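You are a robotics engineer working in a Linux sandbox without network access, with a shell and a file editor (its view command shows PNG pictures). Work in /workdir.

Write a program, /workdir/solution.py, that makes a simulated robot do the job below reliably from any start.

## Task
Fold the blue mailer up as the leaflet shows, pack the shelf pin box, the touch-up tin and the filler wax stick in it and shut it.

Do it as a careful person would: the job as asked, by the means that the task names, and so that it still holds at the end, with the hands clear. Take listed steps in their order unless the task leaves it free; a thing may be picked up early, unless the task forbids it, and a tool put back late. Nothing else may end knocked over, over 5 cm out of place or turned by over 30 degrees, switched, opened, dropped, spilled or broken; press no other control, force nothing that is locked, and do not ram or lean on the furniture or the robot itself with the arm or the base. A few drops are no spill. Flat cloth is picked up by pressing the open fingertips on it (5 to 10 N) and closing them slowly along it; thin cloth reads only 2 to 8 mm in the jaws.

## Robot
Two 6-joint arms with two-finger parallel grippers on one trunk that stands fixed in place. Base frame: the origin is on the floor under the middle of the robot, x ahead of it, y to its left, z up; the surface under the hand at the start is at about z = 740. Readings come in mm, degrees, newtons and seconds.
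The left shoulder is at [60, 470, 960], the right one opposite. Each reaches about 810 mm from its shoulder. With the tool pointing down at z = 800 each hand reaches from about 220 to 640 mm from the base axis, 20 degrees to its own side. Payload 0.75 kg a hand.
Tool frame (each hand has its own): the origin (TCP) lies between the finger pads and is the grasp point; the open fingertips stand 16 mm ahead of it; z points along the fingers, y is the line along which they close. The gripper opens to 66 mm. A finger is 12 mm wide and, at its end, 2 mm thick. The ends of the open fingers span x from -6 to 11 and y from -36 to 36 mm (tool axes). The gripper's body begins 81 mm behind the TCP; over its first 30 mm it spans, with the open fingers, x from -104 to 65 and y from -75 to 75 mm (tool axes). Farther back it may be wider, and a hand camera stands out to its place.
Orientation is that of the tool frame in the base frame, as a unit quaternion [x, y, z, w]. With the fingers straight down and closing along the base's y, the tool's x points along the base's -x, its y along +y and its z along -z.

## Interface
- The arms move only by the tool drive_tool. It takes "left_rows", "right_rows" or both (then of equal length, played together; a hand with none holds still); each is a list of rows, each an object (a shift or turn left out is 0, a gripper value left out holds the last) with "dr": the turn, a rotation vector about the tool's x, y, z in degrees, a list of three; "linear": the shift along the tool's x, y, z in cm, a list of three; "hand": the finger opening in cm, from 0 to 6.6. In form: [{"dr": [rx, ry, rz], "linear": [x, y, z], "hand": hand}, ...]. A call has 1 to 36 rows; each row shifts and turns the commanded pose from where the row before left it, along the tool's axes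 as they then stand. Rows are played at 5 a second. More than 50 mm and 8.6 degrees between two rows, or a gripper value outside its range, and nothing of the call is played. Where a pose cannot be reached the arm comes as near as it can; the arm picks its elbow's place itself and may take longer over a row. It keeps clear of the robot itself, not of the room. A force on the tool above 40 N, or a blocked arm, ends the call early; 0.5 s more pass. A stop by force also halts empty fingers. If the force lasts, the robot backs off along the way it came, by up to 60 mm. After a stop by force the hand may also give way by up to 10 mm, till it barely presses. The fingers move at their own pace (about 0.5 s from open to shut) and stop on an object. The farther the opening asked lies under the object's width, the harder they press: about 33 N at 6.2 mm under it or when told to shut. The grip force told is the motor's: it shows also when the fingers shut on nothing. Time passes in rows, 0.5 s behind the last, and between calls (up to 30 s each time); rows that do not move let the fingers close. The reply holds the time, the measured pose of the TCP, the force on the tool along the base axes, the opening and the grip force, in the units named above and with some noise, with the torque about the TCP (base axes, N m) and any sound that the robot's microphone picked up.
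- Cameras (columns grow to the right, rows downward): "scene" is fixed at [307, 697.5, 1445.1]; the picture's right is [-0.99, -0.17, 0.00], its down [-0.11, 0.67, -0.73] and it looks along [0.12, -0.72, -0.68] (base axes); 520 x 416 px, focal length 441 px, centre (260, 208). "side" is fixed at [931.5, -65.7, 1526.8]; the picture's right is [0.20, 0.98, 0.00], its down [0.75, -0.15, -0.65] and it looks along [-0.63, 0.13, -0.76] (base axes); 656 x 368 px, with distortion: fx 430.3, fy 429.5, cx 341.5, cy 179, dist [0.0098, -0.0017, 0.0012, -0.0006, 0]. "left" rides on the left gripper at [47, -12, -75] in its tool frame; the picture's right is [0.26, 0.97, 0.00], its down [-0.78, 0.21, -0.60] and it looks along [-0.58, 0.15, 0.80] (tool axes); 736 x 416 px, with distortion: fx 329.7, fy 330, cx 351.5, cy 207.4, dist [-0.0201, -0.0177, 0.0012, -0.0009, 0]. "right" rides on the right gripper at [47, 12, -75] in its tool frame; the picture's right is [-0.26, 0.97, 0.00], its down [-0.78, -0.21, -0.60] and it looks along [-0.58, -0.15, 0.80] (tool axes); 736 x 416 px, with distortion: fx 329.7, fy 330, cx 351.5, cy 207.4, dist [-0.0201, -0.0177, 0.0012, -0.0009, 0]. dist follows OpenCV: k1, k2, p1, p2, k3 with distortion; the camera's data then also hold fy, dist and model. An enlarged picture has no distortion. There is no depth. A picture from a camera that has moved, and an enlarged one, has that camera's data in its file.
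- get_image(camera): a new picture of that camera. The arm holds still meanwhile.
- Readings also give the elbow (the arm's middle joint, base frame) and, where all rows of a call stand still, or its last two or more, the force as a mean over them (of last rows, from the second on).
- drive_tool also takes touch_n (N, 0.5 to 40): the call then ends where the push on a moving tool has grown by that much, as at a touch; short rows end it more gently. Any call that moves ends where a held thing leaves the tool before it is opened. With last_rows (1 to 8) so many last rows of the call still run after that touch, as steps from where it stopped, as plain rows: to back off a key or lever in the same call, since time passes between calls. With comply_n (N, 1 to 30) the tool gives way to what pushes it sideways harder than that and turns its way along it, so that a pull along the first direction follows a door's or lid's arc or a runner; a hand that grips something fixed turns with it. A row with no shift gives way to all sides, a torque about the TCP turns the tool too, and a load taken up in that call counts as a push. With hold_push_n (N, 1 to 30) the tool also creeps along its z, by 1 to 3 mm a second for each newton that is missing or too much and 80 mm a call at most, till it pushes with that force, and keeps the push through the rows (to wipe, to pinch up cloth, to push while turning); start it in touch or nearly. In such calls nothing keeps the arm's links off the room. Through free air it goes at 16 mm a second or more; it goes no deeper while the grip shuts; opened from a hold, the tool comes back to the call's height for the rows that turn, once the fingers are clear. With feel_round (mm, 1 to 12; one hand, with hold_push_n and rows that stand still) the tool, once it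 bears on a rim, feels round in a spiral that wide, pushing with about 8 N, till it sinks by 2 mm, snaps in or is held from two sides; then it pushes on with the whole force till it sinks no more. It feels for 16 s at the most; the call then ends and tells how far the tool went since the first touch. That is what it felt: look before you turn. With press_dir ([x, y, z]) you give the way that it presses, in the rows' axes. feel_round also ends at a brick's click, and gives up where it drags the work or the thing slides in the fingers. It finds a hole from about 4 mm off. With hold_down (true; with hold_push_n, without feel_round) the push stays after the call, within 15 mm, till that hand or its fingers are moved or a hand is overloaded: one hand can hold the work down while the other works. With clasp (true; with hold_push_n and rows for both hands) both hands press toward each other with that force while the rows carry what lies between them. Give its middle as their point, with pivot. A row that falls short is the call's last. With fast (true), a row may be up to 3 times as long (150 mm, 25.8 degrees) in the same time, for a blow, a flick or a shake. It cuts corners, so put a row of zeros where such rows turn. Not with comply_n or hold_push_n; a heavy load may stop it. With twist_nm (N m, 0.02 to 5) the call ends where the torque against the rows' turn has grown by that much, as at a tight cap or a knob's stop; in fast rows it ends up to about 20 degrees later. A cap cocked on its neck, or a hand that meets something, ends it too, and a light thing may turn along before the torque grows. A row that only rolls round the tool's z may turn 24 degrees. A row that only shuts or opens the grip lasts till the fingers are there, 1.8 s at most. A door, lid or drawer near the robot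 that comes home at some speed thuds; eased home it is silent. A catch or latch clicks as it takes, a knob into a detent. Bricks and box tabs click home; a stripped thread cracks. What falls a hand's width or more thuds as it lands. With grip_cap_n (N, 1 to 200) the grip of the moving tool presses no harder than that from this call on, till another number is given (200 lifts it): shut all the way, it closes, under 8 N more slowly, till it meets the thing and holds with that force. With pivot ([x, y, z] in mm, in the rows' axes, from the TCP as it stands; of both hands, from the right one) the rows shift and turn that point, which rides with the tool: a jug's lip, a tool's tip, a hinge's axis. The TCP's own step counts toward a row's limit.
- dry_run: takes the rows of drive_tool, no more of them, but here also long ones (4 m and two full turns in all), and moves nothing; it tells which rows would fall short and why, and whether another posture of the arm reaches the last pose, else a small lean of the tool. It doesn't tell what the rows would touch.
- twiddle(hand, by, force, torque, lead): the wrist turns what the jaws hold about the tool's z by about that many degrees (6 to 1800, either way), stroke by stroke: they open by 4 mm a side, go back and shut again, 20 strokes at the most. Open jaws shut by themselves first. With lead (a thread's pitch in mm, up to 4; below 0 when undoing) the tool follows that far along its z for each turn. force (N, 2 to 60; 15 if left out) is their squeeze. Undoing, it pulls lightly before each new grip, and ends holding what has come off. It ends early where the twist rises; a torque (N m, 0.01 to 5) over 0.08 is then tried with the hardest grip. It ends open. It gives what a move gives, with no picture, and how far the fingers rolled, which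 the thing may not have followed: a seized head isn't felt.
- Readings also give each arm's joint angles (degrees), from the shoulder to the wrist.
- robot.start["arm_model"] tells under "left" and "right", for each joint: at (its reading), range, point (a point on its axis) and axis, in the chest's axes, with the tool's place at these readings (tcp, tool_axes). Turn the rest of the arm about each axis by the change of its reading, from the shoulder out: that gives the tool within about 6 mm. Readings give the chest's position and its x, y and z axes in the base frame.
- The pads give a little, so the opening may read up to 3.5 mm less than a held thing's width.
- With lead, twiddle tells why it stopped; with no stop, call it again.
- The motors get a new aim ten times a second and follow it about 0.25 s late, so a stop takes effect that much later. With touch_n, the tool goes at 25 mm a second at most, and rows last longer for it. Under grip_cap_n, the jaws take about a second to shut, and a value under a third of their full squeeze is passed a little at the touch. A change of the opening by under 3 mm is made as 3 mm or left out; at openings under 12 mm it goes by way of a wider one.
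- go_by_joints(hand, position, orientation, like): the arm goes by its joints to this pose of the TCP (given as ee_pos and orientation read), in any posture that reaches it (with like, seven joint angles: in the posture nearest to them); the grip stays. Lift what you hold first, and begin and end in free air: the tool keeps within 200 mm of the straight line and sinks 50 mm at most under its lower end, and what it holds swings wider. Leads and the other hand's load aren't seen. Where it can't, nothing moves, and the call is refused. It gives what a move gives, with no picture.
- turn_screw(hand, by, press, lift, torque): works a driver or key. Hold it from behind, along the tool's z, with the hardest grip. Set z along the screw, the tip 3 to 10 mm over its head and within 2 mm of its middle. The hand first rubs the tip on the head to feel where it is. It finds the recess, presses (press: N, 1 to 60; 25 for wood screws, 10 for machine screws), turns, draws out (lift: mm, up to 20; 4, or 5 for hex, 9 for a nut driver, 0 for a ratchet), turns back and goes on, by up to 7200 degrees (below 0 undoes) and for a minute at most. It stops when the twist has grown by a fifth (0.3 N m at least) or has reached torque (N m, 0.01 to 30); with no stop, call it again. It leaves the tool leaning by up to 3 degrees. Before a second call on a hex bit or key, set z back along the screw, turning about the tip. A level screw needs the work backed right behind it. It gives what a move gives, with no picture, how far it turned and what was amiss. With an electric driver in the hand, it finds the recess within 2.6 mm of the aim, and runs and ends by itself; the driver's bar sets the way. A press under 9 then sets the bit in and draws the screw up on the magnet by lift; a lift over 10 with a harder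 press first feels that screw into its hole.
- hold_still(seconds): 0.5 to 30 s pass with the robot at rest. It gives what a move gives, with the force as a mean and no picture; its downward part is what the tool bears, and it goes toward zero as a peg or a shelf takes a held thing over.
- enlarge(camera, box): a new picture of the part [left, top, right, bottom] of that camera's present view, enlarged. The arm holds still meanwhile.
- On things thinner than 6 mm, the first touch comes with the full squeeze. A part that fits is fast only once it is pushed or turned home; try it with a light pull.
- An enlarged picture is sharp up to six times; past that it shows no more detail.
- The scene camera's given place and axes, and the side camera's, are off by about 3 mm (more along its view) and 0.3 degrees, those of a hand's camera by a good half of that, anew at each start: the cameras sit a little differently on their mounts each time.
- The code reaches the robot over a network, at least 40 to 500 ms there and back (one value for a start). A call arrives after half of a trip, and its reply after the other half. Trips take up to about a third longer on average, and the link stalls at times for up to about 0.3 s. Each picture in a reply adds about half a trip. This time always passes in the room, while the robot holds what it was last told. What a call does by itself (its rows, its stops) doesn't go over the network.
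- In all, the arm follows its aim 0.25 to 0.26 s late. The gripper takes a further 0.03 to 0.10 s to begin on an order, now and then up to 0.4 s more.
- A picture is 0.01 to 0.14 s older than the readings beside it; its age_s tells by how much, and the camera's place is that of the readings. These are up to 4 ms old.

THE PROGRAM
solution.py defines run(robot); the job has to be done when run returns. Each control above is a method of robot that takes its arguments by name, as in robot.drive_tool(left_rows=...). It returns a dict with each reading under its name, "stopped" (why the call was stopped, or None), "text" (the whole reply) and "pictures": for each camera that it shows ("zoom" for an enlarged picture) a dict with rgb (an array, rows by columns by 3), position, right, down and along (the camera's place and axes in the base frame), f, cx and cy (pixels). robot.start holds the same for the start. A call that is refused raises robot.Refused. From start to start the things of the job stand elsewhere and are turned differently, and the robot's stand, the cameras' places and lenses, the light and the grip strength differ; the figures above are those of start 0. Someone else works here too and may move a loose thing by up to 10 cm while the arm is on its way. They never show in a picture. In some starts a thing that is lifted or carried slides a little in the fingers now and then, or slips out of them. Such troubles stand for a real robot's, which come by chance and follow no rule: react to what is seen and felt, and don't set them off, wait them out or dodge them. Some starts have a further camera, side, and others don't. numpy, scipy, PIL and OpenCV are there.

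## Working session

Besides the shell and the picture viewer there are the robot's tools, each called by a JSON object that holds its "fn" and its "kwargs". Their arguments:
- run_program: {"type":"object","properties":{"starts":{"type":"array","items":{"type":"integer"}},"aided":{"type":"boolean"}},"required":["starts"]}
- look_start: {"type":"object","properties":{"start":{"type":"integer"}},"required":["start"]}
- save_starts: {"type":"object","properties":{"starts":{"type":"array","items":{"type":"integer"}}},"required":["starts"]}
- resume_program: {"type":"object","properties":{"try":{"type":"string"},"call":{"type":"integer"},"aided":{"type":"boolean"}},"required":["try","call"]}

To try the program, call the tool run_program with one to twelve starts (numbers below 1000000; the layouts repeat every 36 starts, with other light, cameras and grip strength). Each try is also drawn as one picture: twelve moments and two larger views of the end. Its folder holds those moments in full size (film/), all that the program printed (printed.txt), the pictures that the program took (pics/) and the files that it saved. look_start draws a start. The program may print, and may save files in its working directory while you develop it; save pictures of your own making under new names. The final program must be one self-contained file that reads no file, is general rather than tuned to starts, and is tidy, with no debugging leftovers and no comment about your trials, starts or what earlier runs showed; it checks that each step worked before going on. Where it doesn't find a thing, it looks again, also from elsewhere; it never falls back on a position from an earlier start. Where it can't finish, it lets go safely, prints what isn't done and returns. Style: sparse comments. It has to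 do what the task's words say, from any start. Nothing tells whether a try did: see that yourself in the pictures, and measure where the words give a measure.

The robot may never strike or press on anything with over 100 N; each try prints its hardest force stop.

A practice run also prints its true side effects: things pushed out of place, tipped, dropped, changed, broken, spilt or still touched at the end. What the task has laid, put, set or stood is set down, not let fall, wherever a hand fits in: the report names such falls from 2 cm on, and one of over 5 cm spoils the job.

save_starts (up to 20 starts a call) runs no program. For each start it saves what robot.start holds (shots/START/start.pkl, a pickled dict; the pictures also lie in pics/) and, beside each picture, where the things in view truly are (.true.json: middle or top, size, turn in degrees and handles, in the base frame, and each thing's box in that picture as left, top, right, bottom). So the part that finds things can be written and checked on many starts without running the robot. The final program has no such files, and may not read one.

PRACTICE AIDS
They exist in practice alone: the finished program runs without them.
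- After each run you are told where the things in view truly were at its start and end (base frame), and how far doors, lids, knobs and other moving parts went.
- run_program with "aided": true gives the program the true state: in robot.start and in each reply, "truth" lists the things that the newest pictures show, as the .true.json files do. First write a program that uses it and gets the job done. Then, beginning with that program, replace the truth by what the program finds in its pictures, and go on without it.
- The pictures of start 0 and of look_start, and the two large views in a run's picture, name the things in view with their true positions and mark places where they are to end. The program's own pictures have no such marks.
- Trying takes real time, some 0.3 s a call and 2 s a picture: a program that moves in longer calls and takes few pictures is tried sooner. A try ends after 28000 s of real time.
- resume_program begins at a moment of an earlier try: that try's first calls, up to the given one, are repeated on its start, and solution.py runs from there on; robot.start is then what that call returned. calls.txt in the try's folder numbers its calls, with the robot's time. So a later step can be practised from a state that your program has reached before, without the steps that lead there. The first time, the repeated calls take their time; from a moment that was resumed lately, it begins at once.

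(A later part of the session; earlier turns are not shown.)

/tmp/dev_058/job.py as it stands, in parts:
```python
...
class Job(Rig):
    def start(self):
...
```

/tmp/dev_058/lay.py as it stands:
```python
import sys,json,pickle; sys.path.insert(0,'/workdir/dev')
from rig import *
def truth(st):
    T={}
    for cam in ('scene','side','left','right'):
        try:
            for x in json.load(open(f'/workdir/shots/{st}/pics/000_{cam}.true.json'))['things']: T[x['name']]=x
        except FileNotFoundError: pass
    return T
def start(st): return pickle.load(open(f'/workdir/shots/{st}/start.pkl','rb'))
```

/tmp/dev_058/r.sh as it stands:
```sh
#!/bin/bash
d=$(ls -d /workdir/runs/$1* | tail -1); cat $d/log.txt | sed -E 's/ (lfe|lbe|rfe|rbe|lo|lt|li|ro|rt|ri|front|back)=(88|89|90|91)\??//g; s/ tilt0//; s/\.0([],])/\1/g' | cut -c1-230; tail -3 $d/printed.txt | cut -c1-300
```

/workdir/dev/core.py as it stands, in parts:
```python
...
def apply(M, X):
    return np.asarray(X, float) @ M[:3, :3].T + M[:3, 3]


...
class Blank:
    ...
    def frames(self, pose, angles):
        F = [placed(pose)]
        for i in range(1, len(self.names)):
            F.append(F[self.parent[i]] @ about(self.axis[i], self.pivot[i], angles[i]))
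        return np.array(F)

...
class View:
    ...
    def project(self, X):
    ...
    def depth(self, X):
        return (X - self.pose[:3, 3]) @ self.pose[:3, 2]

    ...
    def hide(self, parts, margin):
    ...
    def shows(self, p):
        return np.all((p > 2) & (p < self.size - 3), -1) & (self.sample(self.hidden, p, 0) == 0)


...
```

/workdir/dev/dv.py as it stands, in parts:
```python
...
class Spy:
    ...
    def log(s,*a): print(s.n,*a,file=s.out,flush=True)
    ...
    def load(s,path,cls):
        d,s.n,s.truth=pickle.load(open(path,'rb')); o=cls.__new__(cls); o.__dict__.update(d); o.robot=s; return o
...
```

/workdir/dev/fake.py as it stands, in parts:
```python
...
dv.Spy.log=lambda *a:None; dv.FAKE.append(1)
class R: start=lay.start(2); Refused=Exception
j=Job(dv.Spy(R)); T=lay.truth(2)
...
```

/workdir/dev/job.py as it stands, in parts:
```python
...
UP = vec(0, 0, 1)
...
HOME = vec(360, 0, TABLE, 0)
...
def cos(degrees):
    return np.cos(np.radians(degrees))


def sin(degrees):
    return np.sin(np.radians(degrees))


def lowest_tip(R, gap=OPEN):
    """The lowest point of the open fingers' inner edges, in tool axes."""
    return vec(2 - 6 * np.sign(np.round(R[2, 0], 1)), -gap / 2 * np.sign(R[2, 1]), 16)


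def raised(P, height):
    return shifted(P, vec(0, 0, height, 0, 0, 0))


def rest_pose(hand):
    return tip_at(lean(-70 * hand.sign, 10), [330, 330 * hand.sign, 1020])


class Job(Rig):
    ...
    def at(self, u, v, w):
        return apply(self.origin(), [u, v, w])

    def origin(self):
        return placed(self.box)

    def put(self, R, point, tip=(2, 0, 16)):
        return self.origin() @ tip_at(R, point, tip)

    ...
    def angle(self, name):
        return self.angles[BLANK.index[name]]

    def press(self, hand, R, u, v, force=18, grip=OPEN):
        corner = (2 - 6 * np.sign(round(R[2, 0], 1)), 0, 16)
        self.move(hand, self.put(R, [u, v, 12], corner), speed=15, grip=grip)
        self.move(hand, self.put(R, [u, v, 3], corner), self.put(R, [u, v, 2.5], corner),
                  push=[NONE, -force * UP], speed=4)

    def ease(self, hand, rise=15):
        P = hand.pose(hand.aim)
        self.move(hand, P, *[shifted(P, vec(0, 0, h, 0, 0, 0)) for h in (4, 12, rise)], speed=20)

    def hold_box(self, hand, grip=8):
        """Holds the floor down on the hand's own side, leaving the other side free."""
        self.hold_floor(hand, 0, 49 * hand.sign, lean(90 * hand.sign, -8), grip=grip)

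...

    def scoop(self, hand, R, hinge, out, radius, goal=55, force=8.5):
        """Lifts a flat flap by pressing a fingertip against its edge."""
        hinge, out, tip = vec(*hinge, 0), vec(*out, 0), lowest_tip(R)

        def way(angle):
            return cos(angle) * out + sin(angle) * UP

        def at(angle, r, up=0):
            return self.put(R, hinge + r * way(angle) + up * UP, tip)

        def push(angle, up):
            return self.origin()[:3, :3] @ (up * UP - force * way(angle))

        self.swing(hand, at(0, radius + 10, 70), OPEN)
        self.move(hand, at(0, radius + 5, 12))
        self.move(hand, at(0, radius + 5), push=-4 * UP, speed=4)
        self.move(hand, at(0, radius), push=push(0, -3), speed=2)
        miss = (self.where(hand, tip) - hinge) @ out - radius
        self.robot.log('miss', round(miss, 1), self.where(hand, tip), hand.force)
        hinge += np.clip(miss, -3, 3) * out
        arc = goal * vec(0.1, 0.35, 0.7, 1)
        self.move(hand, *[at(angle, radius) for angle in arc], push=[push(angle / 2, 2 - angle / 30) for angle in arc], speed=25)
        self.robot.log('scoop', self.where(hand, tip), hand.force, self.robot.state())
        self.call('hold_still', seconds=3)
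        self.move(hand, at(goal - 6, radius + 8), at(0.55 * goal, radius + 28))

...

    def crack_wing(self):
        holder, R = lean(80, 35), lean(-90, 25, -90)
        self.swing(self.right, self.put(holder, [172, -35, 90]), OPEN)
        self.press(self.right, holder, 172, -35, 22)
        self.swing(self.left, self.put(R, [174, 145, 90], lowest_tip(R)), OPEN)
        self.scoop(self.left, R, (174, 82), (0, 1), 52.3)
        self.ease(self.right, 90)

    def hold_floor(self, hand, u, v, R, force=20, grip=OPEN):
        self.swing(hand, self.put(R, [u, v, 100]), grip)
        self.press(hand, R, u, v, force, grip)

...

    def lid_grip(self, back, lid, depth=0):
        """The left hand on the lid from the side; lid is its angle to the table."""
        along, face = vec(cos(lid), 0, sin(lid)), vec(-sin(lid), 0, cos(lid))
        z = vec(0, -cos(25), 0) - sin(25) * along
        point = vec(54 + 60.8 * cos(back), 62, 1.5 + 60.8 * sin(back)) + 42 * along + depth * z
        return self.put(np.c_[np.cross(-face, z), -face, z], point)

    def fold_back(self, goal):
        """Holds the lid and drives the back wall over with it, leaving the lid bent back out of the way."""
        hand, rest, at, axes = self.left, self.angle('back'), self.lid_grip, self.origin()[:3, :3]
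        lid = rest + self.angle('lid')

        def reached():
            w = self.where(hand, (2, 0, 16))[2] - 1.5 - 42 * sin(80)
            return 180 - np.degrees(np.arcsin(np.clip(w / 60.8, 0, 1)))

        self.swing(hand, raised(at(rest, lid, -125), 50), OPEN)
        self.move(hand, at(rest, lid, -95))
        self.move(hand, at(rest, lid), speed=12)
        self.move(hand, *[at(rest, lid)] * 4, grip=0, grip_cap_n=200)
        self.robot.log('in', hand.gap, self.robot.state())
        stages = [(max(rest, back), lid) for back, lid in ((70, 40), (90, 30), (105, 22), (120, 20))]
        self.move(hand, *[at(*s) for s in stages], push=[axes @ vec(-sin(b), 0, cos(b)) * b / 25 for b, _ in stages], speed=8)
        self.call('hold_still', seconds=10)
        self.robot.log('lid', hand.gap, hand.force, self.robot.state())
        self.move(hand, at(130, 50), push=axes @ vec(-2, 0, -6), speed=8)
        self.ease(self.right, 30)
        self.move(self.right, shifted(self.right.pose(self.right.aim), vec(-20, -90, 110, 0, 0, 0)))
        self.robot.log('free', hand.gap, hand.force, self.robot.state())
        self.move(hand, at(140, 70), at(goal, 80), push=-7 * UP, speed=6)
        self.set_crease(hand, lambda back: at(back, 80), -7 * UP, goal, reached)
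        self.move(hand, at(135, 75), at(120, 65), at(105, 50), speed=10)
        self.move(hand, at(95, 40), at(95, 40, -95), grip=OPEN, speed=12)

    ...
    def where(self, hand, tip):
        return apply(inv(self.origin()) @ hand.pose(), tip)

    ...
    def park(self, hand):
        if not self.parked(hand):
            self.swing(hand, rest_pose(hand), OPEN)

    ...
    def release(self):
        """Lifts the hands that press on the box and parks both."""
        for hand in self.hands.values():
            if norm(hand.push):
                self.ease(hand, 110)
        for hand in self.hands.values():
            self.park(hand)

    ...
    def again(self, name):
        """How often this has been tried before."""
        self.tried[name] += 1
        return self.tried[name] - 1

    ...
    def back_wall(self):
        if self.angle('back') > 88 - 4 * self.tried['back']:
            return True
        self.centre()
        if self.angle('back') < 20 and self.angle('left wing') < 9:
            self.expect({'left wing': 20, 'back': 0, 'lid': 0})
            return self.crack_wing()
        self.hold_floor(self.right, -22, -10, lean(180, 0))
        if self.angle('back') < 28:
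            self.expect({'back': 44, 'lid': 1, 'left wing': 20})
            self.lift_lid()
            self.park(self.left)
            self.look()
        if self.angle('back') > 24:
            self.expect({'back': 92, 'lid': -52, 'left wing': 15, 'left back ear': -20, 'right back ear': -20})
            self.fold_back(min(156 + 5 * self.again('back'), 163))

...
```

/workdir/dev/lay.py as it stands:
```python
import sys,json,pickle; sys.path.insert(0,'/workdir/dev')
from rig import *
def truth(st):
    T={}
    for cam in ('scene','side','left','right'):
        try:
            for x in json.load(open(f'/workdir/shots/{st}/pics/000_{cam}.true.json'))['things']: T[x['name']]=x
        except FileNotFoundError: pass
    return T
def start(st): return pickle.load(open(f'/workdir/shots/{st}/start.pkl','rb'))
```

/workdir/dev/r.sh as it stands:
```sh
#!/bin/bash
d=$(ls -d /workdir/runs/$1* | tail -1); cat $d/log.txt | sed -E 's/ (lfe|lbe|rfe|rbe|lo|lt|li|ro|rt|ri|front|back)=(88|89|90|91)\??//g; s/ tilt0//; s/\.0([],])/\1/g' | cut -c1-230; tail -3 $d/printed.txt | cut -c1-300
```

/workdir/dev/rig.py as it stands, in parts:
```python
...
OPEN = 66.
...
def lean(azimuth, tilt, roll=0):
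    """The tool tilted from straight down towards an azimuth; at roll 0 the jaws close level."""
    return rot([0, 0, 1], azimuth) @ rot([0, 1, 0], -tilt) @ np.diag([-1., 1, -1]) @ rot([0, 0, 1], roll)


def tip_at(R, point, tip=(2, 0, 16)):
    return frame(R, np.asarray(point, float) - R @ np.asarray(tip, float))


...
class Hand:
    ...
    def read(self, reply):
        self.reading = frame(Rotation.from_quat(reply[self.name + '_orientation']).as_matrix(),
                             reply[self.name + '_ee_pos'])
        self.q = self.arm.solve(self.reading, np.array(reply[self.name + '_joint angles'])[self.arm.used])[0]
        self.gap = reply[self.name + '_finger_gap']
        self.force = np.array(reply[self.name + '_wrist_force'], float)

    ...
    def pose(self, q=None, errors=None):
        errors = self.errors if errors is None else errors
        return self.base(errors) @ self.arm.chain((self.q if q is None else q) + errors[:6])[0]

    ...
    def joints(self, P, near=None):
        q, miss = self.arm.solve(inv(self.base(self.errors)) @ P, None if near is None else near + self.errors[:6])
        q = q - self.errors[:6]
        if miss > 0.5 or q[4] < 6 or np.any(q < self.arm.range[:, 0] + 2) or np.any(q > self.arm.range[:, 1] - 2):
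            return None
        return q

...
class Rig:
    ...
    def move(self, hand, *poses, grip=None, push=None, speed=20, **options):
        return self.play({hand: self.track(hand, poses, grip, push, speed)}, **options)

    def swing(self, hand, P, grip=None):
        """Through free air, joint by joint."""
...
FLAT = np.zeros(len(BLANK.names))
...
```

```bash
cd /workdir; cat > /tmp/park.py <<'E'
import sys; sys.path.insert(0,'/workdir/dev')
from job import *
import lay, dv
jobs=[]
for s in range(0,36):
    class R: start=lay.start(s)
    jobs.append(Job(R))
for n in ('scene','side'):
    P=np.array([j.cameras[n].pose[:3,3] for j in jobs if n in j.cameras]); print(n,len(P)); print(P.round().astype(int).tolist())
a=FLAT.copy()
for n,v in {'front':90,'back':90,'lid':-50}.items(): a[BLANK.index[n]]=v
pts=np.vstack([np.vstack([apply(M,X) for M,X in zip(BLANK.frames(HOME,A),BLANK.grid)]) for A in (FLAT,a)])[::5]
def vis(j,hand,name):
    v=j.cameras[name]; v.hidden[:]=0
    if name==hand.name: v.pose=hand.pose()@j.mounts[name]
    far=v.depth(HOME[:3])+60
    parts=[X for k,X in enumerate(hand.parts()) if v.depth(X).min()<far and (hand.name!=name or k<2)]
    v.hide(parts,3); return v.shows(v.project(pts)).mean()
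from itertools import product
for side in ('left','right'):
  res=[]
  for x,y,z,az,tilt,gap in product((240,290,340),(120,220,330,480,620),(950,1050,1130),(-30,-55,-80),(-20,-5,10),(66,)):
    j=jobs[2]; h=j.hands[side]; s=h.sign
    q=h.joints(tip_at(lean(az*s,tilt),[x,y*s,z]))
    if q is None: continue
    h.q=q; h.gap=gap; own=vis(j,h,side)
    if own<0.5: continue
    sc=[];sd=[]
    for j in jobs[::2]:
        h=j.hands[side]; h.q=q; h.gap=gap
        sc.append(vis(j,h,'scene'))
        if 'side' in j.cameras: sd.append(vis(j,h,'side'))
    res.append((round(own+np.mean(sc)+.5*np.min(sc)+.5*np.mean(sd),2),(x,y,z,az,tilt),round(own,2),np.round([np.mean(sc),np.min(sc),np.mean(sd),np.min(sd)],2).tolist(),q.round().tolist()))
  res.sort(reverse=True); print(side); [print(r) for r in res[:8]]
E
timeout 560 python3 /tmp/park.py
```

```text
scene 36
[[307, 698, 1445], [-237, 1340, 1789], [-135, -522, 1840], [234, -622, 1413], [158, -588, 1351], [413, -504, 1534], [944, -6, 1599], [235, 770, 1409], [1010, -124, 1460], [-49, -382, 1509], [57, 979, 1727], [82, 781, 1326], [-75, -308, 1523], [202, 628, 1579], [156, 768, 1386], [-122, -534, 1902], [110, 1512, 1695], [201, 887, 1370], [792, -231, 1540], [152, 1148, 1534], [203, -599, 1410], [-676, -1129, 2271], [207, 666, 1484], [291, 841, 1395], [-141, 1057, 1529], [-100, 366, 1583], [186, 795, 1347], [189, -834, 1702], [1, -414, 1543], [181, -579, 1477], [234, 840, 1858], [894, 476, 1476], [418, -509, 1474], [180, 756, 1431], [-49, 1472, 1766], [179, 628, 1546]]
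side 36
[[932, -66, 1527], [-176, -495, 1716], [958, 125, 1575], [1096, 246, 1414], [369, 858, 1351], [957, -122, 1534], [79, -410, 1599], [112, -960, 1492], [78, -917, 1629], [80, 710, 1461], [778, -339, 1492], [-182, 1388, 1679], [160, 686, 1523], [997, 258, 1492], [308, -569, 1386], [784, -281, 1638], [261, 712, 1548], [84, 1484, 1812], [-316, -669, 2100], [1069, -28, 1356], [994, 498, 1410], [815, 659, 1477], [-48, 1406, 1666], [710, -617, 1395], [103, -891, 1529], [1013, 173, 1492], [20, 1428, 1713], [1074, -81, 1430], [1142, 504, 1791], [-445, 1533, 2266], [52, 1821, 2098], [-183, -566, 1708], [961, 176, 1525], [244, -642, 1431], [735, 792, 1383], [803, -378, 1546]]
left
(np.float64(2.82), (240, 120, 1130, -55, -5), np.float64(0.96), [0.98, 0.75, 1.0, 1.0], [62.0, 15.0, 53.0, 1.0, 117.0, 8.0])
(np.float64(2.8), (240, 220, 1130, -55, -5), np.float64(0.96), [0.98, 0.73, 1.0, 0.99], [54.0, -4.0, 78.0, -0.0, 111.0, -1.0])
(np.float64(2.8), (240, 120, 1050, -55, -20), np.float64(0.95), [0.98, 0.74, 1.0, 0.99], [62.0, 23.0, 60.0, 3.0, 117.0, 7.0])
(np.float64(2.79), (240, 120, 1050, -55, -5), np.float64(0.93), [0.98, 0.76, 1.0, 0.99], [62.0, 11.0, 75.0, 1.0, 99.0, 7.0])
(np.float64(2.78), (240, 220, 1130, -80, -20), np.float64(0.93), [0.98, 0.74, 1.0, 1.0], [59.0, 6.0, 69.0, -8.0, 124.0, -24.0])
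(np.float64(2.78), (240, 120, 1130, -30, 10), np.float64(0.9), [0.99, 0.8, 1.0, 1.0], [66.0, 3.0, 70.0, -6.0, 99.0, 34.0])
(np.float64(2.78), (240, 120, 1130, -55, 10), np.float64(0.9), [0.99, 0.78, 1.0, 1.0], [64.0, 2.0, 71.0, -1.0, 97.0, 8.0])
(np.float64(2.77), (290, 220, 1130, -80, -5), np.float64(0.95), [0.97, 0.69, 1.0, 0.99], [49.0, 2.0, 71.0, -3.0, 111.0, -32.0])
right
(np.float64(2.95), (240, 620, 950, -80, 10), np.float64(0.98), [1.0, 0.98, 0.97, 0.61], [-47.0, -17.0, 126.0, 8.0, 76.0, -129.0])
(np.float64(2.9), (290, 620, 950, -80, 10), np.float64(0.98), [0.99, 0.91, 0.94, 0.36], [-40.0, -10.0, 120.0, 9.0, 75.0, -122.0])
(np.float64(2.84), (340, 220, 1130, -80, 10), np.float64(0.93), [0.98, 0.87, 0.97, 0.7], [38.0, 0.0, 74.0, 7.0, 99.0, -40.0])
(np.float64(2.84), (290, 330, 1130, -80, -5), np.float64(1.0), [0.97, 0.76, 0.97, 0.78], [34.0, -12.0, 87.0, -4.0, 109.0, -47.0])
(np.float64(2.83), (340, 220, 1130, -80, -5), np.float64(0.98), [0.98, 0.79, 0.96, 0.57], [44.0, 10.0, 61.0, -3.0, 113.0, -38.0])
(np.float64(2.83), (290, 330, 1130, -80, -20), np.float64(0.96), [0.97, 0.83, 0.96, 0.64], [41.0, -5.0, 82.0, -14.0, 118.0, -44.0])
(np.float64(2.81), (240, 480, 950, -80, 10), np.float64(1.0), [0.98, 0.73, 0.94, 0.3], [-15.0, -32.0, 138.0, 10.0, 75.0, -97.0])
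(np.float64(2.78), (240, 330, 1130, -80, -5), np.float64(0.98), [0.96, 0.74, 0.95, 0.49], [41.0, -20.0, 94.0, -3.0, 110.0, -40.0])
```

```bash
cd /workdir; python3 - <<'E'
s=open('dev/job.py').read()
s=s.replace("tip_at(lean(-70 * hand.sign, 10), [330, 330 * hand.sign, 1020])","tip_at(lean(-75 * hand.sign, -6), [285, 300 * hand.sign, 1125])")
s=s.replace("def scoop(self, hand, R, hinge, out, radius, goal=55, force=8.5):","def scoop(self, hand, R, hinge, out, radius, goal, force):")
s=s.replace('''    def crack_wing(self):
''','''    def crack_wing(self, force):
''').replace("self.scoop(self.left, R, (174, 82), (0, 1), 52.3)","self.scoop(self.left, R, (176, 82), (0, 1), 52.3, 46, force)")
s=s.replace("self.press(self.right, holder, 172, -35, 22)\n        self.swing(self.left, self.put(R, [174, 145, 90], lowest_tip(R)), OPEN)\n","self.press(self.right, holder, 172, -35, 22)\n")
s=s.replace("        self.ease(self.right, 90)\n\n    def hold_floor","\n    def hold_floor")
s=s.replace("return self.crack_wing()","return self.crack_wing(min(11 + 1.5 * self.again('crack wing'), 15))")
s=s.replace("def lid_grip(self, back, lid, depth=0):","def lid_grip(self, back, lid, depth=0, off=0):")
s=s.replace("+ 42 * along + depth * z\n","+ 42 * along + depth * z + off * face\n")
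s=s.replace('''        self.swing(hand, raised(at(rest, lid, -125), 50), OPEN)
        self.move(hand, at(rest, lid, -95))
        self.move(hand, at(rest, lid), speed=12)
''','''        off = min(26 * sin(self.angle('left wing')), 20)
        self.swing(hand, raised(at(rest, lid, -125, off), 50), OPEN)
        self.move(hand, at(rest, lid, -95, off))
        self.move(hand, at(rest, lid, 0, off), speed=12)
''')
s=s.replace("self.move(hand, *[at(rest, lid)] * 4, grip=0, grip_cap_n=200)\n        self.robot.log('in'","self.move(hand, *[at(rest, lid)] * 5, grip=(40, 20, 0, 0, 0), grip_cap_n=200)\n        self.robot.log('in'")
open('dev/job.py','w').write(s)
E
sed -i 's/lay.start(2)/lay.start(2)/' dev/fake.py; python3 dev/fake.py | cut -c1-150
cat > dev/res.sh <<'E'
#!/bin/bash
# dev/res.sh runs/xxx/sNNN.st [python lines before run]
cat > /workdir/solution.py <<F
import sys; sys.path.insert(0,'/workdir/dev')
from dv import *
from job import *
def run(robot):
    spy=Spy(robot); j=spy.load('$(ls /workdir/runs/$1*/s$2.st)',Job)
    $3
    j.run()
F
E
cat > dev/whole.sh <<'E'
#!/bin/bash
cat > /workdir/solution.py <<F
import sys; sys.path.insert(0,'/workdir/dev')
from dv import *
from job import *
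def run(robot):
    Job(Spy(robot)).run()
F
E
chmod +x dev/*.sh; dev/res.sh 059 154 "j.release()"
```

```text
left [  -4.  -16.   37.  -46.   12. -156.] [ 63.  64. 147. 138. 111. 140.] step 13.9
right [   7.   -9.   54.  -19.   21. -156.] [ 61.  60. 148. 139. 109. 140.] step 11.3
CLOSE front_wall:838 push_front:205 (12, 'left', 'block/block')
CLOSE front_wall:838 push_front:206 (10, 'left', 'block/block')
CLOSE back_wall:855 fold_back:261 (6, 'left', 'rail/table')
CLOSE back_wall:855 fold_back:264 (9, 'left', 'rail/table')
CLOSE roll_side:346 follow:333 (6, 'right', 'rail/cam')
CLOSE roll_side:349 seat_tabs:358 (6, 'right', 'rail/cam')
CLOSE roll_side:349 seat_tabs:367 (10, 'right', 'rail/cam')
CLOSE roll_side:349 seat_tabs:378 (10, 'left', 'rail/cam')
CLOSE side_wall:894 ease:112 (10, 'left', 'cam/rail')
```

{"fn": "resume_program", "kwargs": {"try": "059_start38", "call": 154, "aided": true}}

```text
start 38: the program ran to its end; ended at 960 s after 220 calls; force stops 0; side effects: none; picture: runs/062_start38/film.png
truly, at the start (base frame, mm): blue mailer middle [355.0, 51.0, 741.0], turned -98.0 degrees; shelf pin box middle [428.0, 408.0, 749.0], turned -58.0 degrees; blue mailer inside top [359.0, 51.0, 743.0], turned -98.0 degrees; touch-up tin middle [602.0, 251.0, 749.0], turned -122.0 degrees; filler wax stick middle [445.0, -258.0, 748.0], turned -22.0 degrees; blue mailer left wall top middle [376.0, 208.0, 741.0], turned to 0.0 degrees (shut 90.0, open 0.0); blue mailer left inner wall middle [381.0, 241.0, 741.0], turned to 0.0 degrees (shut 90.0, open 0.0); blue mailer left outer wall middle [372.0, 174.0, 741.0], turned to -0.0 degrees (shut 90.0, open 0.0); blue mailer left front ear middle [288.0, 176.0, 741.0], turned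 to -0.0 degrees (shut 90.0, open 0.0); blue mailer left back ear middle [453.0, 153.0, 741.0], turned to 0.0 degrees (shut 90.0, open 0.0); blue mailer right front ear middle [257.0, -50.0, 741.0], turned to -0.0 degrees (shut 90.0, open 0.0); blue mailer right outer wall middle [338.0, -71.0, 741.0], turned to -0.0 degrees (shut 90.0, open 0.0); blue mailer right wall top middle [333.0, -105.0, 741.0], turned to 0.0 degrees (shut 90.0, open 0.0); blue mailer right inner wall middle [328.0, -138.0, 741.0], turned to 0.0 degrees (shut 90.0, open 0.0); blue mailer front wall middle [271.0, 63.0, 741.0], turned to 0.0 degrees (shut 90.0, open 0.0); blue mailer right back ear middle [421.0, -73.0, 741.0], turned to 0.0 degrees (shut 90.0, open 0.0)
truly, at the end (base frame, mm): blue mailer middle [360.0, 8.0, 741.0], turned -92.0 degrees; shelf pin box middle [428.0, 408.0, 749.0], turned -58.0 degrees; blue mailer inside top [364.0, 8.0, 743.0], turned -92.0 degrees; touch-up tin middle [336.0, 494.0, 749.0], turned -121.0 degrees; filler wax stick middle [515.0, -299.0, 748.0], turned -22.0 degrees; blue mailer left lid wing middle [459.0, 109.0, 837.0], turned to 11.6 degrees (shut 90.0, open 0.0); blue mailer left wall top middle [363.0, 98.0, 803.0], turned to 89.9 degrees (shut 90.0, open 0.0); blue mailer right lid wing middle [456.0, -99.0, 834.0], turned to 0.1 degrees (shut 90.0, open 0.0); blue mailer right inner wall middle [355.0, -183.0, 742.0], turned to -0.0 degrees (shut 90.0, open 0.0); blue mailer left front ear middle [333.0, 99.0, 770.0], turned to 89.5 degrees (shut 90.0, open 0.0); blue mailer left outer wall middle [363.0, 101.0, 772.0], turned to 89.5 degrees (shut 90.0, open 0.0); blue mailer left inner wall middle [363.0, 94.0, 773.0], turned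 to 89.4 degrees (shut 90.0, open 0.0); blue mailer right wall top middle [356.0, -150.0, 742.0], turned to 0.2 degrees (shut 90.0, open 0.0); blue mailer right front ear middle [328.0, -79.0, 770.0], turned to 94.9 degrees (shut 90.0, open 0.0); blue mailer left back ear middle [394.0, 97.0, 771.0], turned to 89.5 degrees (shut 90.0, open 0.0); blue mailer right back ear middle [389.0, -84.0, 771.0], turned to 88.9 degrees (shut 90.0, open 0.0)
truly, parts that move: blue mailer left wall top turns from 90 (shut) to 0 (open) degrees: 0 at the start, -0.3 to 98.4 on the way, 89.9 at the end; blue mailer left inner wall turns from 90 (shut) to 0 (open) degrees: 0 at the start, -0.8 to 110.5 on the way, 89.4 at the end; blue mailer left outer wall turns from 90 (shut) to 0 (open) degrees: -0 at the start, -0 to 90.4 on the way, 89.5 at the end; blue mailer left front ear turns from 90 (shut) to 0 (open) degrees: -0 at the start, -32 to 149.3 on the way, 89.5 at the end; blue mailer left back ear turns from 90 (shut) to 0 (open) degrees: 0 at the start, -71 to 154.2 on the way, 89.5 at the end; blue mailer right front ear turns from 90 (shut) to 0 (open) degrees: -0 at the start, -40.9 to 159 on the way, 94.9 at the end; blue mailer right outer wall turns from 90 (shut) to 0 (open) degrees: -0 at the start, -0 to 0.1 on the way, 0.1 at the end; blue mailer right wall top turns from 90 (shut) to 0 (open) degrees: 0 at the start, 0 to 0.2 on the way, 0.2 at the end
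Not done: locking the left side wall, locking the right side wall, bending the tuck, bending the right wing, bending the left wing, packing the shelf pin box, packing the touch-up tin, packing the filler wax stick, shutting the lid
```

```bash
cd /workdir; dev/r.sh 062 | head -120
```

```text
156 == folding up the front wall
156 == folding up the back wall
163 miss -1.4 [173.5 132.9   0.1] [-12.8  17.6   5.6]
164 scoop [165.   95.9  40.7] [-11.1   6.8  -0.6] T 363,6,-2 lw=2
173 LOOK v1 [362.2   5.8  -2.2] 0.94 back=-1 lid=1 lw=3 err [-1.8 -0.2 -0.2] 
180 miss -2.1 [174.3 132.2   0. ] [-15.   21.5   5.8]
181 scoop [165.7  96.6  40.4] [-12.6   9.6   0.5] T 364,7,-2 lw=71
190 LOOK v2 [363.3   6.4  -2.4] 0.94 back=-0 lid=1 lw=39 err [-1.7 -0.6 -0.4] 
196 under [175.   95.6   4.9] T 365,7,-2 lfe=-32 lw=39 rfe=-32
197 lifted [ 60.4  88.5 121.4] T 365,7,-2 back=79 lid=8 lfe=-32 lw=70 rfe=-32
203 LOOK v3 [363.3   5.6  -2.5] 0.89 back=43 lid=-1 lw=38 err [-1.7 -1.4 -0.5] 
207 in 2.8 T 365,7,-2 back=43 lfe=-32 lw=7 rfe=-32
209 lid 2.2 [10.6 -2.3 -7.3] T 365,7,-2 back=120 lid=-96 lfe=-32 lw=6 rfe=-32
212 free 2.0 [ 7.5 -3.1 -1.5] T 363,7,-3 back=133 lid=-83 lfe=-32 lw=7 rfe=-32
214 crease 140 156 [2.9 1.  7.4] T 362,7,-3 back=143 lid=-62 lfe=-32 lbe=-14 lw=7 rfe=-32
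216 crease 149 158.5 [ 0.   2.2 17.6] T 362,6,-3 back=150 lid=-71 lfe=-32 lbe=-35 lw=8 rfe=-32
218 crease 159 161.0 [ 0.3 -0.3 11.8] T 362,6,-3 back=160 lid=-81 lfe=-32 lbe=-71 lw=7 rfe=-32
220 crease 156 158.1571817724121 [-0.6  0.7  2.1] T 362,7,-3 back=157 lid=-78 lfe=-32 lbe=-64 lw=7 rfe=-32
221 crease 155 158.1571817724121 [-0.5  0.9  2. ] T 362,6,-3 back=156 lid=-77 lfe=-32 lbe=-62 lw=7 rfe=-32
229 LOOK v4 [359.9   5.2  -2.6] 0.86 back=87 lid=-52 lbe=-35 lw=11 rbe=-36 err [-2.1 -0.8  0.4] 
229 == folding in the left ears
235 ear [-36.2  62.4  22.9] [-4.9  4.7  2.9] T 361,6,-3 front=81 lfe=148 lbe=-36 rfe=-32 rbe=-36
236 held [-35.8  60.6  22.9] [-1.8  1.4  2.7] T 361,6,-3 front=81 lfe=149 lbe=-36 rfe=-32 rbe=-36
240 ear [39.3 62.1 28.6] [-5.4  4.6  4.7] T 361,6,-3 front=81 back=80 lid=-52 lbe=150 lw=11 rfe=-32 rbe=-36
241 held [40.8 60.4 28.7] [-2.1  2.2  2.7] T 361,6,-3 front=81 back=80 lid=-52 lbe=154 lw=11 rfe=-32 rbe=-36
249 LOOK v5 [359.7   5.2  -2.6] 0.87 front=80 back=80 err [-1.3 -0.8  0.4] 
249 == folding in the right ears
255 ear [-41.7 -62.8  22. ] [-3.1 -3.8  3.5] T 362,6,-2 front=79 back=80 rfe=157 rbe=-36
256 held [-42.2 -61.6  22. ] [-0.8 -2.3  2.5] T 362,6,-2 front=79 back=80 rfe=159 rbe=-36
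260 ear [ 40.8 -62.9  24.7] [-4.7 -3.7  4.2] T 362,6,-2 front=79 back=73 rfe=95 rbe=146
261 held [ 42.  -61.8  24.6] [-2.4 -2.4  3.1] T 362,6,-2 front=79 back=72 rfe=95 rbe=149
269 LOOK v6 [360.1   6.   -2.3] 0.89 front=78 back=72 rfe=95 err [-1.9 -1.  -0.3] 
269 == locking the left side wall
275 on ear [-32.3  89.8  44.2] 3.4 [-1.1 -0.7  4.1] T 362,7,-2 front=79 back=72 rfe=95
276 drawn [-17.8  88.9  35.8] 3.6 [-8.8  7.6  6.6] T 362,7,-2 front=92 back=72 rfe=95
281 on ear [31.2 92.1 43.6] 3.4 [-2.7  1.3  3.5] T 362,7,-2 front=92 back=73 lbe=85 lw=12 rfe=95
282 drawn [15.2 90.6 33.8] 3.4 [ 4.7 -4.1  2.3] T 362,7,-2 front=92 lw=12 rfe=95
291 LOOK v7 [360.2   6.2  -2.3] 0.83 front=92 lbe=87 err [-1.8 -0.8 -0.3] 
298 miss -1.4 [ -0.  219.3  -0.6] [-6.3  8.8  4.9]
299 scoop [  1.2 196.5  55.7] [-0.6  0.5 -4.7] T 362,7,-2 front=92 rfe=95
305 LOOK v8 [360.8   6.2  -2.4] 0.83 lo=-0 lt=1 li=0 err [-1.2 -0.8 -0.4] 
311 LOOK v9 [360.6   6.4  -2.4] 0.84  err [-1.4 -0.6 -0.4] 
318 miss -1.9 [ -1.1 218.8  -0.7] [-8.1 10.8  4.8]
319 scoop [  0.5 196.   55.5] [-0.8  1.3 -5. ] T 362,7,-3 front=92 rfe=95
325 LOOK v10 [360.9   5.6  -2.6] 0.83 lo=-0 lt=2 li=0 err [-1.1 -0.4  0.4] 
331 LOOK v11 [360.7   5.9  -2.7] 0.83  err [-1.3 -1.1  0.3] 
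338 miss -0.9 [ -1.1 219.8  -0.8] [-8.3 10.4  5.8]
339 scoop [  0.9 201.   54.5] [-1.6  4.6 -4.9] T 363,7,-3 front=92 back=87 lo=11 lt=19 li=15 rfe=95
345 LOOK v12 [361.4   5.6  -3. ] 0.82 lo=-1 lt=10 li=0 err [-1.6 -1.4  0. ] 
349 roll (80, 16, 4, 42, 44) 0.0 [-5.6  5.5  2.8] T 364,6,-4 front=92 back=87 lw=12 lo=76 lt=16 li=10 rfe=95
350 roll (90, 16, 4, 13, 42, 108) 24.9 [-5.7  5.9  2.1] T 364,6,-4 front=92 back=87 lw=12 lt=12 li=6 rfe=95
351 roll (91, 54, 8, 13, 38, 104) 34.7 [-5.9  7.   5.6] T 364,6,-4 front=92 back=87 lw=12 lt=41 li=13 rfe=95
352 roll (90, 59, 10, 42, 26, 103) 59.9 [-4.7  7.   2.2] T 364,6,-4 front=92 back=87 lw=12 lt=53 li=14 rfe=95
353 roll (90, 90, 20, 42, 16, 98) 52.6 [-8.4 12.6 15.6] T 364,6,-4 front=92 back=87 lw=12 lt=69 li=24 rfe=95
354 roll (90, 92, 28, 42, 12, 97) 48.7 [-3.   5.8  3.3] T 364,6,-4 back=87 lw=12 lt=73 li=46 rfe=95
355 roll (90, 92, 43, 45, 9, 97) 44.0 [-4.5  5.3  2.8] T 364,6,-4 back=87 lw=12 lo=87 lt=87 li=47 rfe=95
356 roll (90, 92, 58, 50, 6, 97) 37.2 [-4.5  5.8  2.6] T 364,6,-4 back=87 lt=98 li=48 rfe=95
357 roll (90, 90, 72, 54, 4, 96) 28.8 [-3.6  3.8  4.5] T 364,6,-4 back=87 lt=98 li=60 rfe=95
358 squeeze 8.4 [  9.3 -14.2  -5.8]  T 364,6,-4 back=86 lt=70 li=110 rfe=95
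359 light 9.2 [  7.5 -11.5  -6.8]  T 363,6,-3 back=86 lt=70 li=110 rfe=95
362 NOTE drive_tool None {'heard': 'click, click'}
362 drag 9.0 [-3.  90.5 10.8] [  4.4 -10.   16.5] heard: click, click T 360,7,-2 back=87 lt=81 li=100 rfe=95
363 light 10.4 [-1.5 -3.9 -4.7] heard: click, click T 360,7,-2 lt=81 li=100 rfe=95
368 rim [ 0.3 88.5 63.2] [ 6.9 -8.1 32.7] heard: click, click T 360,7,-2 lid=-52 lw=12 rfe=95
374 LOOK v13 [358.6   6.8  -1.6] 0.75 back=87 lt=98 err [-1.4 -1.2  0.4] !lfe:90 !lt:90
Not done: locking the left side wall, locking the right side wall, bending the tuck, bending the right wing, bending the left wing, packing the shelf pin box, packing the touch-up tin, packing the filler wax stick, shutting the lid
```

```bash
cd /workdir; ls runs/062_start38/*.st | tr '\n' ' '; cat > solution.py <<'E'
import sys; sys.path.insert(0,'/workdir/dev')
from dv import *
from job import *
def probe(j,hand,tilt,force):
    s=hand.sign; R=lean(-90*s,tilt,-90*s); hinge,out,tip,radius=vec(0,128*s,0),vec(0,s,0),lowest_tip(R),92.7
    way=lambda a: cos(a)*out+sin(a)*UP
    at=lambda a,r,up=0: j.put(R,hinge+r*way(a)+up*UP,tip)
    push=lambda a,up: j.origin()[:3,:3]@(up*UP-force*way(a))
    def note(x):
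        T=j.robot.truth; a=np.cumsum([T[hand.name+' '+p]['now'] for p in ('outer','top','inner')])
        e=vec(93.3,1.5)+sum(r*vec(cos(b),sin(b)) for r,b in zip((61,6.8,59.6),a))+1.5*vec(sin(a[2]),-cos(a[2]))
        j.robot.log(x,j.robot.t,j.where(hand,tip),hand.force,a,'edge',e, hand.drift)
    j.swing(hand, at(0, radius + 10, 70), OPEN)
    j.move(hand, at(0, radius + 5, 12))
    j.move(hand, at(0, radius + 5), push=-4 * UP, speed=4); note('down')
    j.move(hand, at(0, radius), push=push(0, -3), speed=2); note('touch')
    hinge += np.clip((j.where(hand, tip) - hinge) @ out - radius, -3, 3) * out
    for a in (1,3,5,7,9,11,14,17):
        j.move(hand,at(a,radius),push=push(a/2,1.5),speed=25); note(a)
    j.move(hand,at(12,radius+25))
    j.park(hand); note('end')
def run(robot):
    spy=Spy(robot); j=spy.load('/workdir/runs/062_start38/s291.st',Job)
    spy.log(j.left.play, j.right.play)
    j.hold_box(j.right); probe(j,j.left,8,6.5); j.release()
    j.hold_box(j.left); probe(j,j.right,8,6.5)
E
```

```text
runs/062_start38/s156.st runs/062_start38/s173.st runs/062_start38/s190.st runs/062_start38/s229.st runs/062_start38/s249.st runs/062_start38/s269.st runs/062_start38/s291.st runs/062_start38/s311.st runs/062_start38/s331.st 
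```

{"fn": "resume_program", "kwargs": {"try": "062_start38", "call": 137, "aided": true}}

```text
start 38: the program crashed; ended at 304 s after 1 calls; force stops 0; side effects: none; picture: runs/063_start38/film.png
truly, at the start (base frame, mm): blue mailer middle [355.0, 51.0, 741.0], turned -98.0 degrees; shelf pin box middle [428.0, 408.0, 749.0], turned -58.0 degrees; blue mailer inside top [359.0, 51.0, 743.0], turned -98.0 degrees; touch-up tin middle [602.0, 251.0, 749.0], turned -122.0 degrees; filler wax stick middle [445.0, -258.0, 748.0], turned -22.0 degrees; blue mailer left wall top middle [376.0, 208.0, 741.0], turned to 0.0 degrees (shut 90.0, open 0.0); blue mailer left inner wall middle [381.0, 241.0, 741.0], turned to 0.0 degrees (shut 90.0, open 0.0); blue mailer left outer wall middle [372.0, 174.0, 741.0], turned to -0.0 degrees (shut 90.0, open 0.0); blue mailer left front ear middle [288.0, 176.0, 741.0], turned to -0.0 degrees (shut 90.0, open 0.0); blue mailer left back ear middle [453.0, 153.0, 741.0], turned to 0.0 degrees (shut 90.0, open 0.0); blue mailer right front ear middle [257.0, -50.0, 741.0], turned to -0.0 degrees (shut 90.0, open 0.0); blue mailer right outer wall middle [338.0, -71.0, 741.0], turned to -0.0 degrees (shut 90.0, open 0.0); blue mailer right wall top middle [333.0, -105.0, 741.0], turned to 0.0 degrees (shut 90.0, open 0.0); blue mailer right inner wall middle [328.0, -138.0, 741.0], turned to 0.0 degrees (shut 90.0, open 0.0); blue mailer front wall middle [271.0, 63.0, 741.0], turned to 0.0 degrees (shut 90.0, open 0.0); blue mailer right back ear middle [421.0, -73.0, 741.0], turned to 0.0 degrees (shut 90.0, open 0.0)
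truly, at the end (base frame, mm): blue mailer middle [361.0, 5.0, 742.0], turned -91.0 degrees; shelf pin box middle [428.0, 408.0, 749.0], turned -58.0 degrees; blue mailer inside top [365.0, 5.0, 743.0], turned -91.0 degrees; touch-up tin middle [336.0, 494.0, 749.0], turned -121.0 degrees; filler wax stick middle [515.0, -299.0, 748.0], turned -22.0 degrees; blue mailer left back ear middle [447.0, 117.0, 742.0], turned to 0.0 degrees (shut 90.0, open 0.0); blue mailer left lid wing middle [531.0, 105.0, 742.0], turned to 0.0 degrees (shut 90.0, open 0.0); blue mailer back wall middle [446.0, 3.0, 742.0], turned to -0.0 degrees (shut 90.0, open 0.0); blue mailer left outer wall middle [364.0, 129.0, 742.0], turned to 0.0 degrees (shut 90.0, open 0.0); blue mailer lid middle [528.0, 1.0, 741.0], turned to 0.0 degrees (shut 90.0, open 0.0); blue mailer left wall top middle [365.0, 163.0, 742.0], turned to 0.2 degrees (shut 90.0, open 0.0); blue mailer left inner wall middle [366.0, 196.0, 742.0], turned to 0.0 degrees (shut 90.0, open 0.0); blue mailer tuck flap middle [608.0, -1.0, 741.0], turned to 0.0 degrees (shut 90.0, open 0.0); blue mailer left front ear middle [281.0, 121.0, 746.0], turned to 0.0 degrees (shut 90.0, open 0.0); blue mailer right lid wing middle [526.0, -103.0, 742.0], turned to 0.0 degrees (shut 90.0, open 0.0); blue mailer right back ear middle [441.0, -111.0, 742.0], turned to 0.0 degrees (shut 90.0, open 0.0)
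truly, parts that move: blue mailer left wall top turns from 90 (shut) to 0 (open) degrees: 0 at the start, 0 to 0.2 on the way, 0.2 at the end; blue mailer left inner wall turns from 90 (shut) to 0 (open) degrees: 0 at the start, 0 to 0 on the way, 0 at the end; blue mailer left outer wall turns from 90 (shut) to 0 (open) degrees: -0 at the start, -0 to -0 on the way, 0 at the end; blue mailer left front ear turns from 90 (shut) to 0 (open) degrees: -0 at the start, -0 to -0 on the way, 0 at the end; blue mailer left back ear turns from 90 (shut) to 0 (open) degrees: 0 at the start, 0 to 0 on the way, 0 at the end; blue mailer right front ear turns from 90 (shut) to 0 (open) degrees: -0 at the start, -0 to -0 on the way, 0 at the end; blue mailer right outer wall turns from 90 (shut) to 0 (open) degrees: -0 at the start, -0 to 0.1 on the way, 0.1 at the end; blue mailer right wall top turns from 90 (shut) to 0 (open) degrees: 0 at the start, 0 to 0.3 on the way, 0.2 at the end
Traceback (most recent call last):
  File "solution.py", line 25, in run
    j.hold_box(j.right); probe(j,j.left,8,6.5); j.release()
    ~~~~~~~~~~^^^^^^^^^
  File "/workdir/dev/job.py", line 116, in hold_box
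    self.hold_floor(hand, 0, 49 * hand.sign, lean(90 * hand.sign, -8), grip=grip)
    ~~~~~~~~~~~~~~~^^^^^^^^^^^^^^^^^^^^^^^^^^^^^^^^^^^^^^^^^^^^^^^^^^^^^^^^^^^^^^
  File "/workdir/dev/job.py", line 217, in hold_floor
    self.swing(hand, self.put(R, [u, v, 100]), grip)
    ~~~~~~~~~~^^^^^^^^^^^^^^^^^^^^^^^^^^^^^^^^^^^^^^
  File "/workdir/dev/rig.py", line 202, in swing
    return self.play({hand: [(hand.aim + s * (q - hand.aim), np.zeros(3), grip) for s in t]})
           ~~~~~~~~~^^^^^^^^^^^^^^^^^^^^^^^^^^^^^^^^^^^^^^^^^^^^^^^^^^^^^^^^^^^^^^^^^^^^^^^^^
  File "/workdir/dev/rig.py", line 170, in play
    raise Stuck(why)
rig.Stuck: right hand out of reach, approached as far as the arm can
```

{"fn": "resume_program", "kwargs": {"try": "062_start38", "call": 291, "aided": true}}

```text
start 38: the program ran to its end; ended at 838 s after 36 calls; force stops 0; side effects: sp box is still touched; picture: runs/064_start38/film.png
truly, at the start (base frame, mm): blue mailer middle [355.0, 51.0, 741.0], turned -98.0 degrees; shelf pin box middle [428.0, 408.0, 749.0], turned -58.0 degrees; blue mailer inside top [359.0, 51.0, 743.0], turned -98.0 degrees; touch-up tin middle [602.0, 251.0, 749.0], turned -122.0 degrees; filler wax stick middle [445.0, -258.0, 748.0], turned -22.0 degrees; blue mailer left wall top middle [376.0, 208.0, 741.0], turned to 0.0 degrees (shut 90.0, open 0.0); blue mailer left inner wall middle [381.0, 241.0, 741.0], turned to 0.0 degrees (shut 90.0, open 0.0); blue mailer left outer wall middle [372.0, 174.0, 741.0], turned to -0.0 degrees (shut 90.0, open 0.0); blue mailer left front ear middle [288.0, 176.0, 741.0], turned to -0.0 degrees (shut 90.0, open 0.0); blue mailer left back ear middle [453.0, 153.0, 741.0], turned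 to 0.0 degrees (shut 90.0, open 0.0); blue mailer right front ear middle [257.0, -50.0, 741.0], turned to -0.0 degrees (shut 90.0, open 0.0); blue mailer right outer wall middle [338.0, -71.0, 741.0], turned to -0.0 degrees (shut 90.0, open 0.0); blue mailer right wall top middle [333.0, -105.0, 741.0], turned to 0.0 degrees (shut 90.0, open 0.0); blue mailer right inner wall middle [328.0, -138.0, 741.0], turned to 0.0 degrees (shut 90.0, open 0.0); blue mailer front wall middle [271.0, 63.0, 741.0], turned to 0.0 degrees (shut 90.0, open 0.0); blue mailer right back ear middle [421.0, -73.0, 741.0], turned to 0.0 degrees (shut 90.0, open 0.0)
truly, at the end (base frame, mm): blue mailer middle [363.0, 6.0, 741.0], turned -93.0 degrees; shelf pin box middle [428.0, 408.0, 749.0], turned -58.0 degrees; blue mailer inside top [367.0, 6.0, 743.0], turned -93.0 degrees; touch-up tin middle [336.0, 494.0, 749.0], turned -121.0 degrees; filler wax stick middle [515.0, -299.0, 748.0], turned -22.0 degrees; blue mailer left front ear middle [338.0, 97.0, 770.0], turned to 89.0 degrees (shut 90.0, open 0.0); blue mailer left back ear middle [398.0, 95.0, 771.0], turned to 87.7 degrees (shut 90.0, open 0.0); blue mailer front wall middle [310.0, 8.0, 772.0], turned to 92.5 degrees (shut 90.0, open 0.0); blue mailer left outer wall middle [368.0, 130.0, 742.0], turned to 0.1 degrees (shut 90.0, open 0.0); blue mailer back wall middle [418.0, 3.0, 772.0], turned to 87.9 degrees (shut 90.0, open 0.0); blue mailer left wall top middle [370.0, 164.0, 742.0], turned to -0.1 degrees (shut 90.0, open 0.0); blue mailer lid middle [461.0, 2.0, 833.0], turned to -51.8 degrees (shut 90.0, open 0.0); blue mailer left lid wing middle [464.0, 105.0, 837.0], turned to 11.5 degrees (shut 90.0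, open 0.0); blue mailer left inner wall middle [372.0, 197.0, 742.0], turned to -0.0 degrees (shut 90.0, open 0.0); blue mailer right front ear middle [330.0, -80.0, 770.0], turned to 95.0 degrees (shut 90.0, open 0.0); blue mailer right back ear middle [390.0, -86.0, 771.0], turned to 88.9 degrees (shut 90.0, open 0.0)
truly, parts that move: blue mailer left wall top turns from 90 (shut) to 0 (open) degrees: 0 at the start, -0.1 to 10.3 on the way, -0.1 at the end; blue mailer left inner wall turns from 90 (shut) to 0 (open) degrees: 0 at the start, -0.1 to 9.9 on the way, -0 at the end; blue mailer left outer wall turns from 90 (shut) to 0 (open) degrees: -0 at the start, -0 to 4.7 on the way, 0.1 at the end; blue mailer left front ear turns from 90 (shut) to 0 (open) degrees: -0 at the start, -32 to 149.3 on the way, 89 at the end; blue mailer left back ear turns from 90 (shut) to 0 (open) degrees: 0 at the start, -71 to 154.2 on the way, 87.7 at the end; blue mailer right front ear turns from 90 (shut) to 0 (open) degrees: -0 at the start, -40.9 to 159 on the way, 95 at the end; blue mailer right outer wall turns from 90 (shut) to 0 (open) degrees: -0 at the start, -0 to 3.2 on the way, 0.1 at the end; blue mailer right wall top turns from 90 (shut) to 0 (open) degrees: 0 at the start, 0 to 12.4 on the way, -0 at the end
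```

```bash
cd /workdir; dev/r.sh 064 | head -60
```

```text
291 [[ 0.2  1.3  0.6  0.1  0.2  0.1]
 [ 0.   0.2  0.1  0.4  0.3 -0. ]] [[0.2 1.1 0.4 0.2 0.2 0.3]
 [0.  0.2 0.1 0.4 0.3 0. ]]
297 down 786.9 [ -2.6 228.3  -0.5] [-2.4  2.6 12. ] [0.  0.1 0. ] edge [220.7   0. ] [ 1.  1.  1.  1. -1. -1.]
298 touch 788.2 [ -0.7 219.1  -0.5] [-9.4 11.2  5.3] [0.  0.1 0. ] edge [220.7   0. ] [ 1.   1.  -1.  -0.3  1.   1. ]
299 1 789.1 [ -0.5 218.8  -0.5] [-3.1  8.4 -2.7] [0.1 0.2 0.1] edge [220.7   0.2] [ 1.   0.1 -1.  -1.   1.   1. ]
300 3 790.0 [  0.9 217.5   5. ] [-3.1  9.1 -5.9] [2.5 2.7 2.7] edge [220.6   5.8] [ 1. -1. -1. -1.  1.  1.]
301 5 790.9 [  1.6 217.    9.5] [-2.2  9.9 -5.2] [2.6 4.7 6.6] edge [220.4  10.2] [ 1. -1. -1. -1.  1.  1.]
302 7 791.8 [  2.1 216.3  13.7] [-0.7  6.8 -4.1] [ 2.3  6.8 11.1] edge [219.8  14.8] [ 1. -1. -1. -1.  1.  1.]
303 9 792.7 [  2.6 216.   16.5] [-2.1  7.1 -4.3] [ 2.   8.1 13.9] edge [219.2  17.4] [ 1. -1. -1. -1.  1.  1.]
304 11 793.6 [  2.5 214.6  21. ] [-1.6  7.7 -4.7] [ 2.1 10.3 18.2] edge [218.   22.1] [ 1. -1. -1. -1.  1.  1.]
305 14 794.5 [  2.2 213.8  25.7] [-2.4  6.1 -3.9] [ 3.5 12.4 20.9] edge [217.   26.5] [ 1. -1. -1. -1.  1.  1.]
306 17 795.4 [  2.5 211.8  31. ] [-1.2  6.7 -3.3] [ 4.7 15.  24.9] edge [215.4  32. ] [ 1. -1. -1. -1.  1.  1.]
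308 end 799.8 [-54.1 303.2 384.1] [ 0.6  0.5 -5.2] [0.1 0.  0. ] edge [220.7   0.1] [ 1. -1. -1. -1.  1. -1.]
316 down 824.9 [  -3.  -226.9   -0.4] [-0.9 -3.3 16.1] [0.  0.2 0.2] edge [220.7   0.2] [ 1.  1.  1.  1. -1. -1.]
317 touch 826.2 [  -2.  -221.    -0.4] [ -7.6 -12.7   6.4] [0.  0.2 0.2] edge [220.7   0.2] [ 1.   1.  -1.  -0.7  1.   1. ]
318 1 827.1 [  -2.  -220.8   -0.1] [-1.6 -8.4 -5. ] [0.1 0.3 0.3] edge [220.7   0.5] [ 0.8 -1.  -0.6 -1.   1.   1. ]
319 3 828.0 [  -1.8 -220.7    3. ] [-0.1 -8.1 -5.6] [1.3 1.5 1.5] edge [220.7   3.1] [ 0.9 -1.  -0.8 -1.   1.   1. ]
320 5 828.9 [  -1.3 -220.3    6.2] [ -1.5 -10.   -5.3] [2.9 3.1 3.1] edge [220.6   6.7] [ 1. -1. -1. -1.  1.  1.]
321 7 829.8 [  -0.7 -220.2    9.9] [-0.1 -8.3 -4.7] [3.2 4.7 5.9] edge [220.4  10.1] [ 1. -1. -1. -1.  1.  1.]
322 9 830.7 [  -0.8 -219.6   13.9] [-2.6 -8.8 -4.4] [ 2.9  6.6 10.1] edge [219.9  14.3] [ 1. -1. -1. -1.  1.  1.]
323 11 831.6 [  -0.4 -218.7   17.9] [-1.3 -9.2 -3.9] [ 1.7  8.6 15.3] edge [218.9  18.6] [ 1. -1. -1. -1.  1.  1.]
324 14 832.5 [  -0.5 -216.9   23.1] [-2.  -8.  -3.8] [ 1.2 11.1 20.9] edge [217.2  23.9] [ 1. -1. -1. -1.  1.  1.]
325 17 833.4 [  -0.3 -214.9   28.9] [-1.9 -6.9 -3. ] [ 1.4 13.8 26.1] edge [215.1  29.5] [ 1. -1. -1. -1.  1.  1.]
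327 end 838.0 [ -30.7 -316.3  382.4] [ 1.4 -0.5 -4. ] [0.1 0.1 0.2] edge [220.7   0.3] [ 1. -1. -1. -1.  1. -1.]
```

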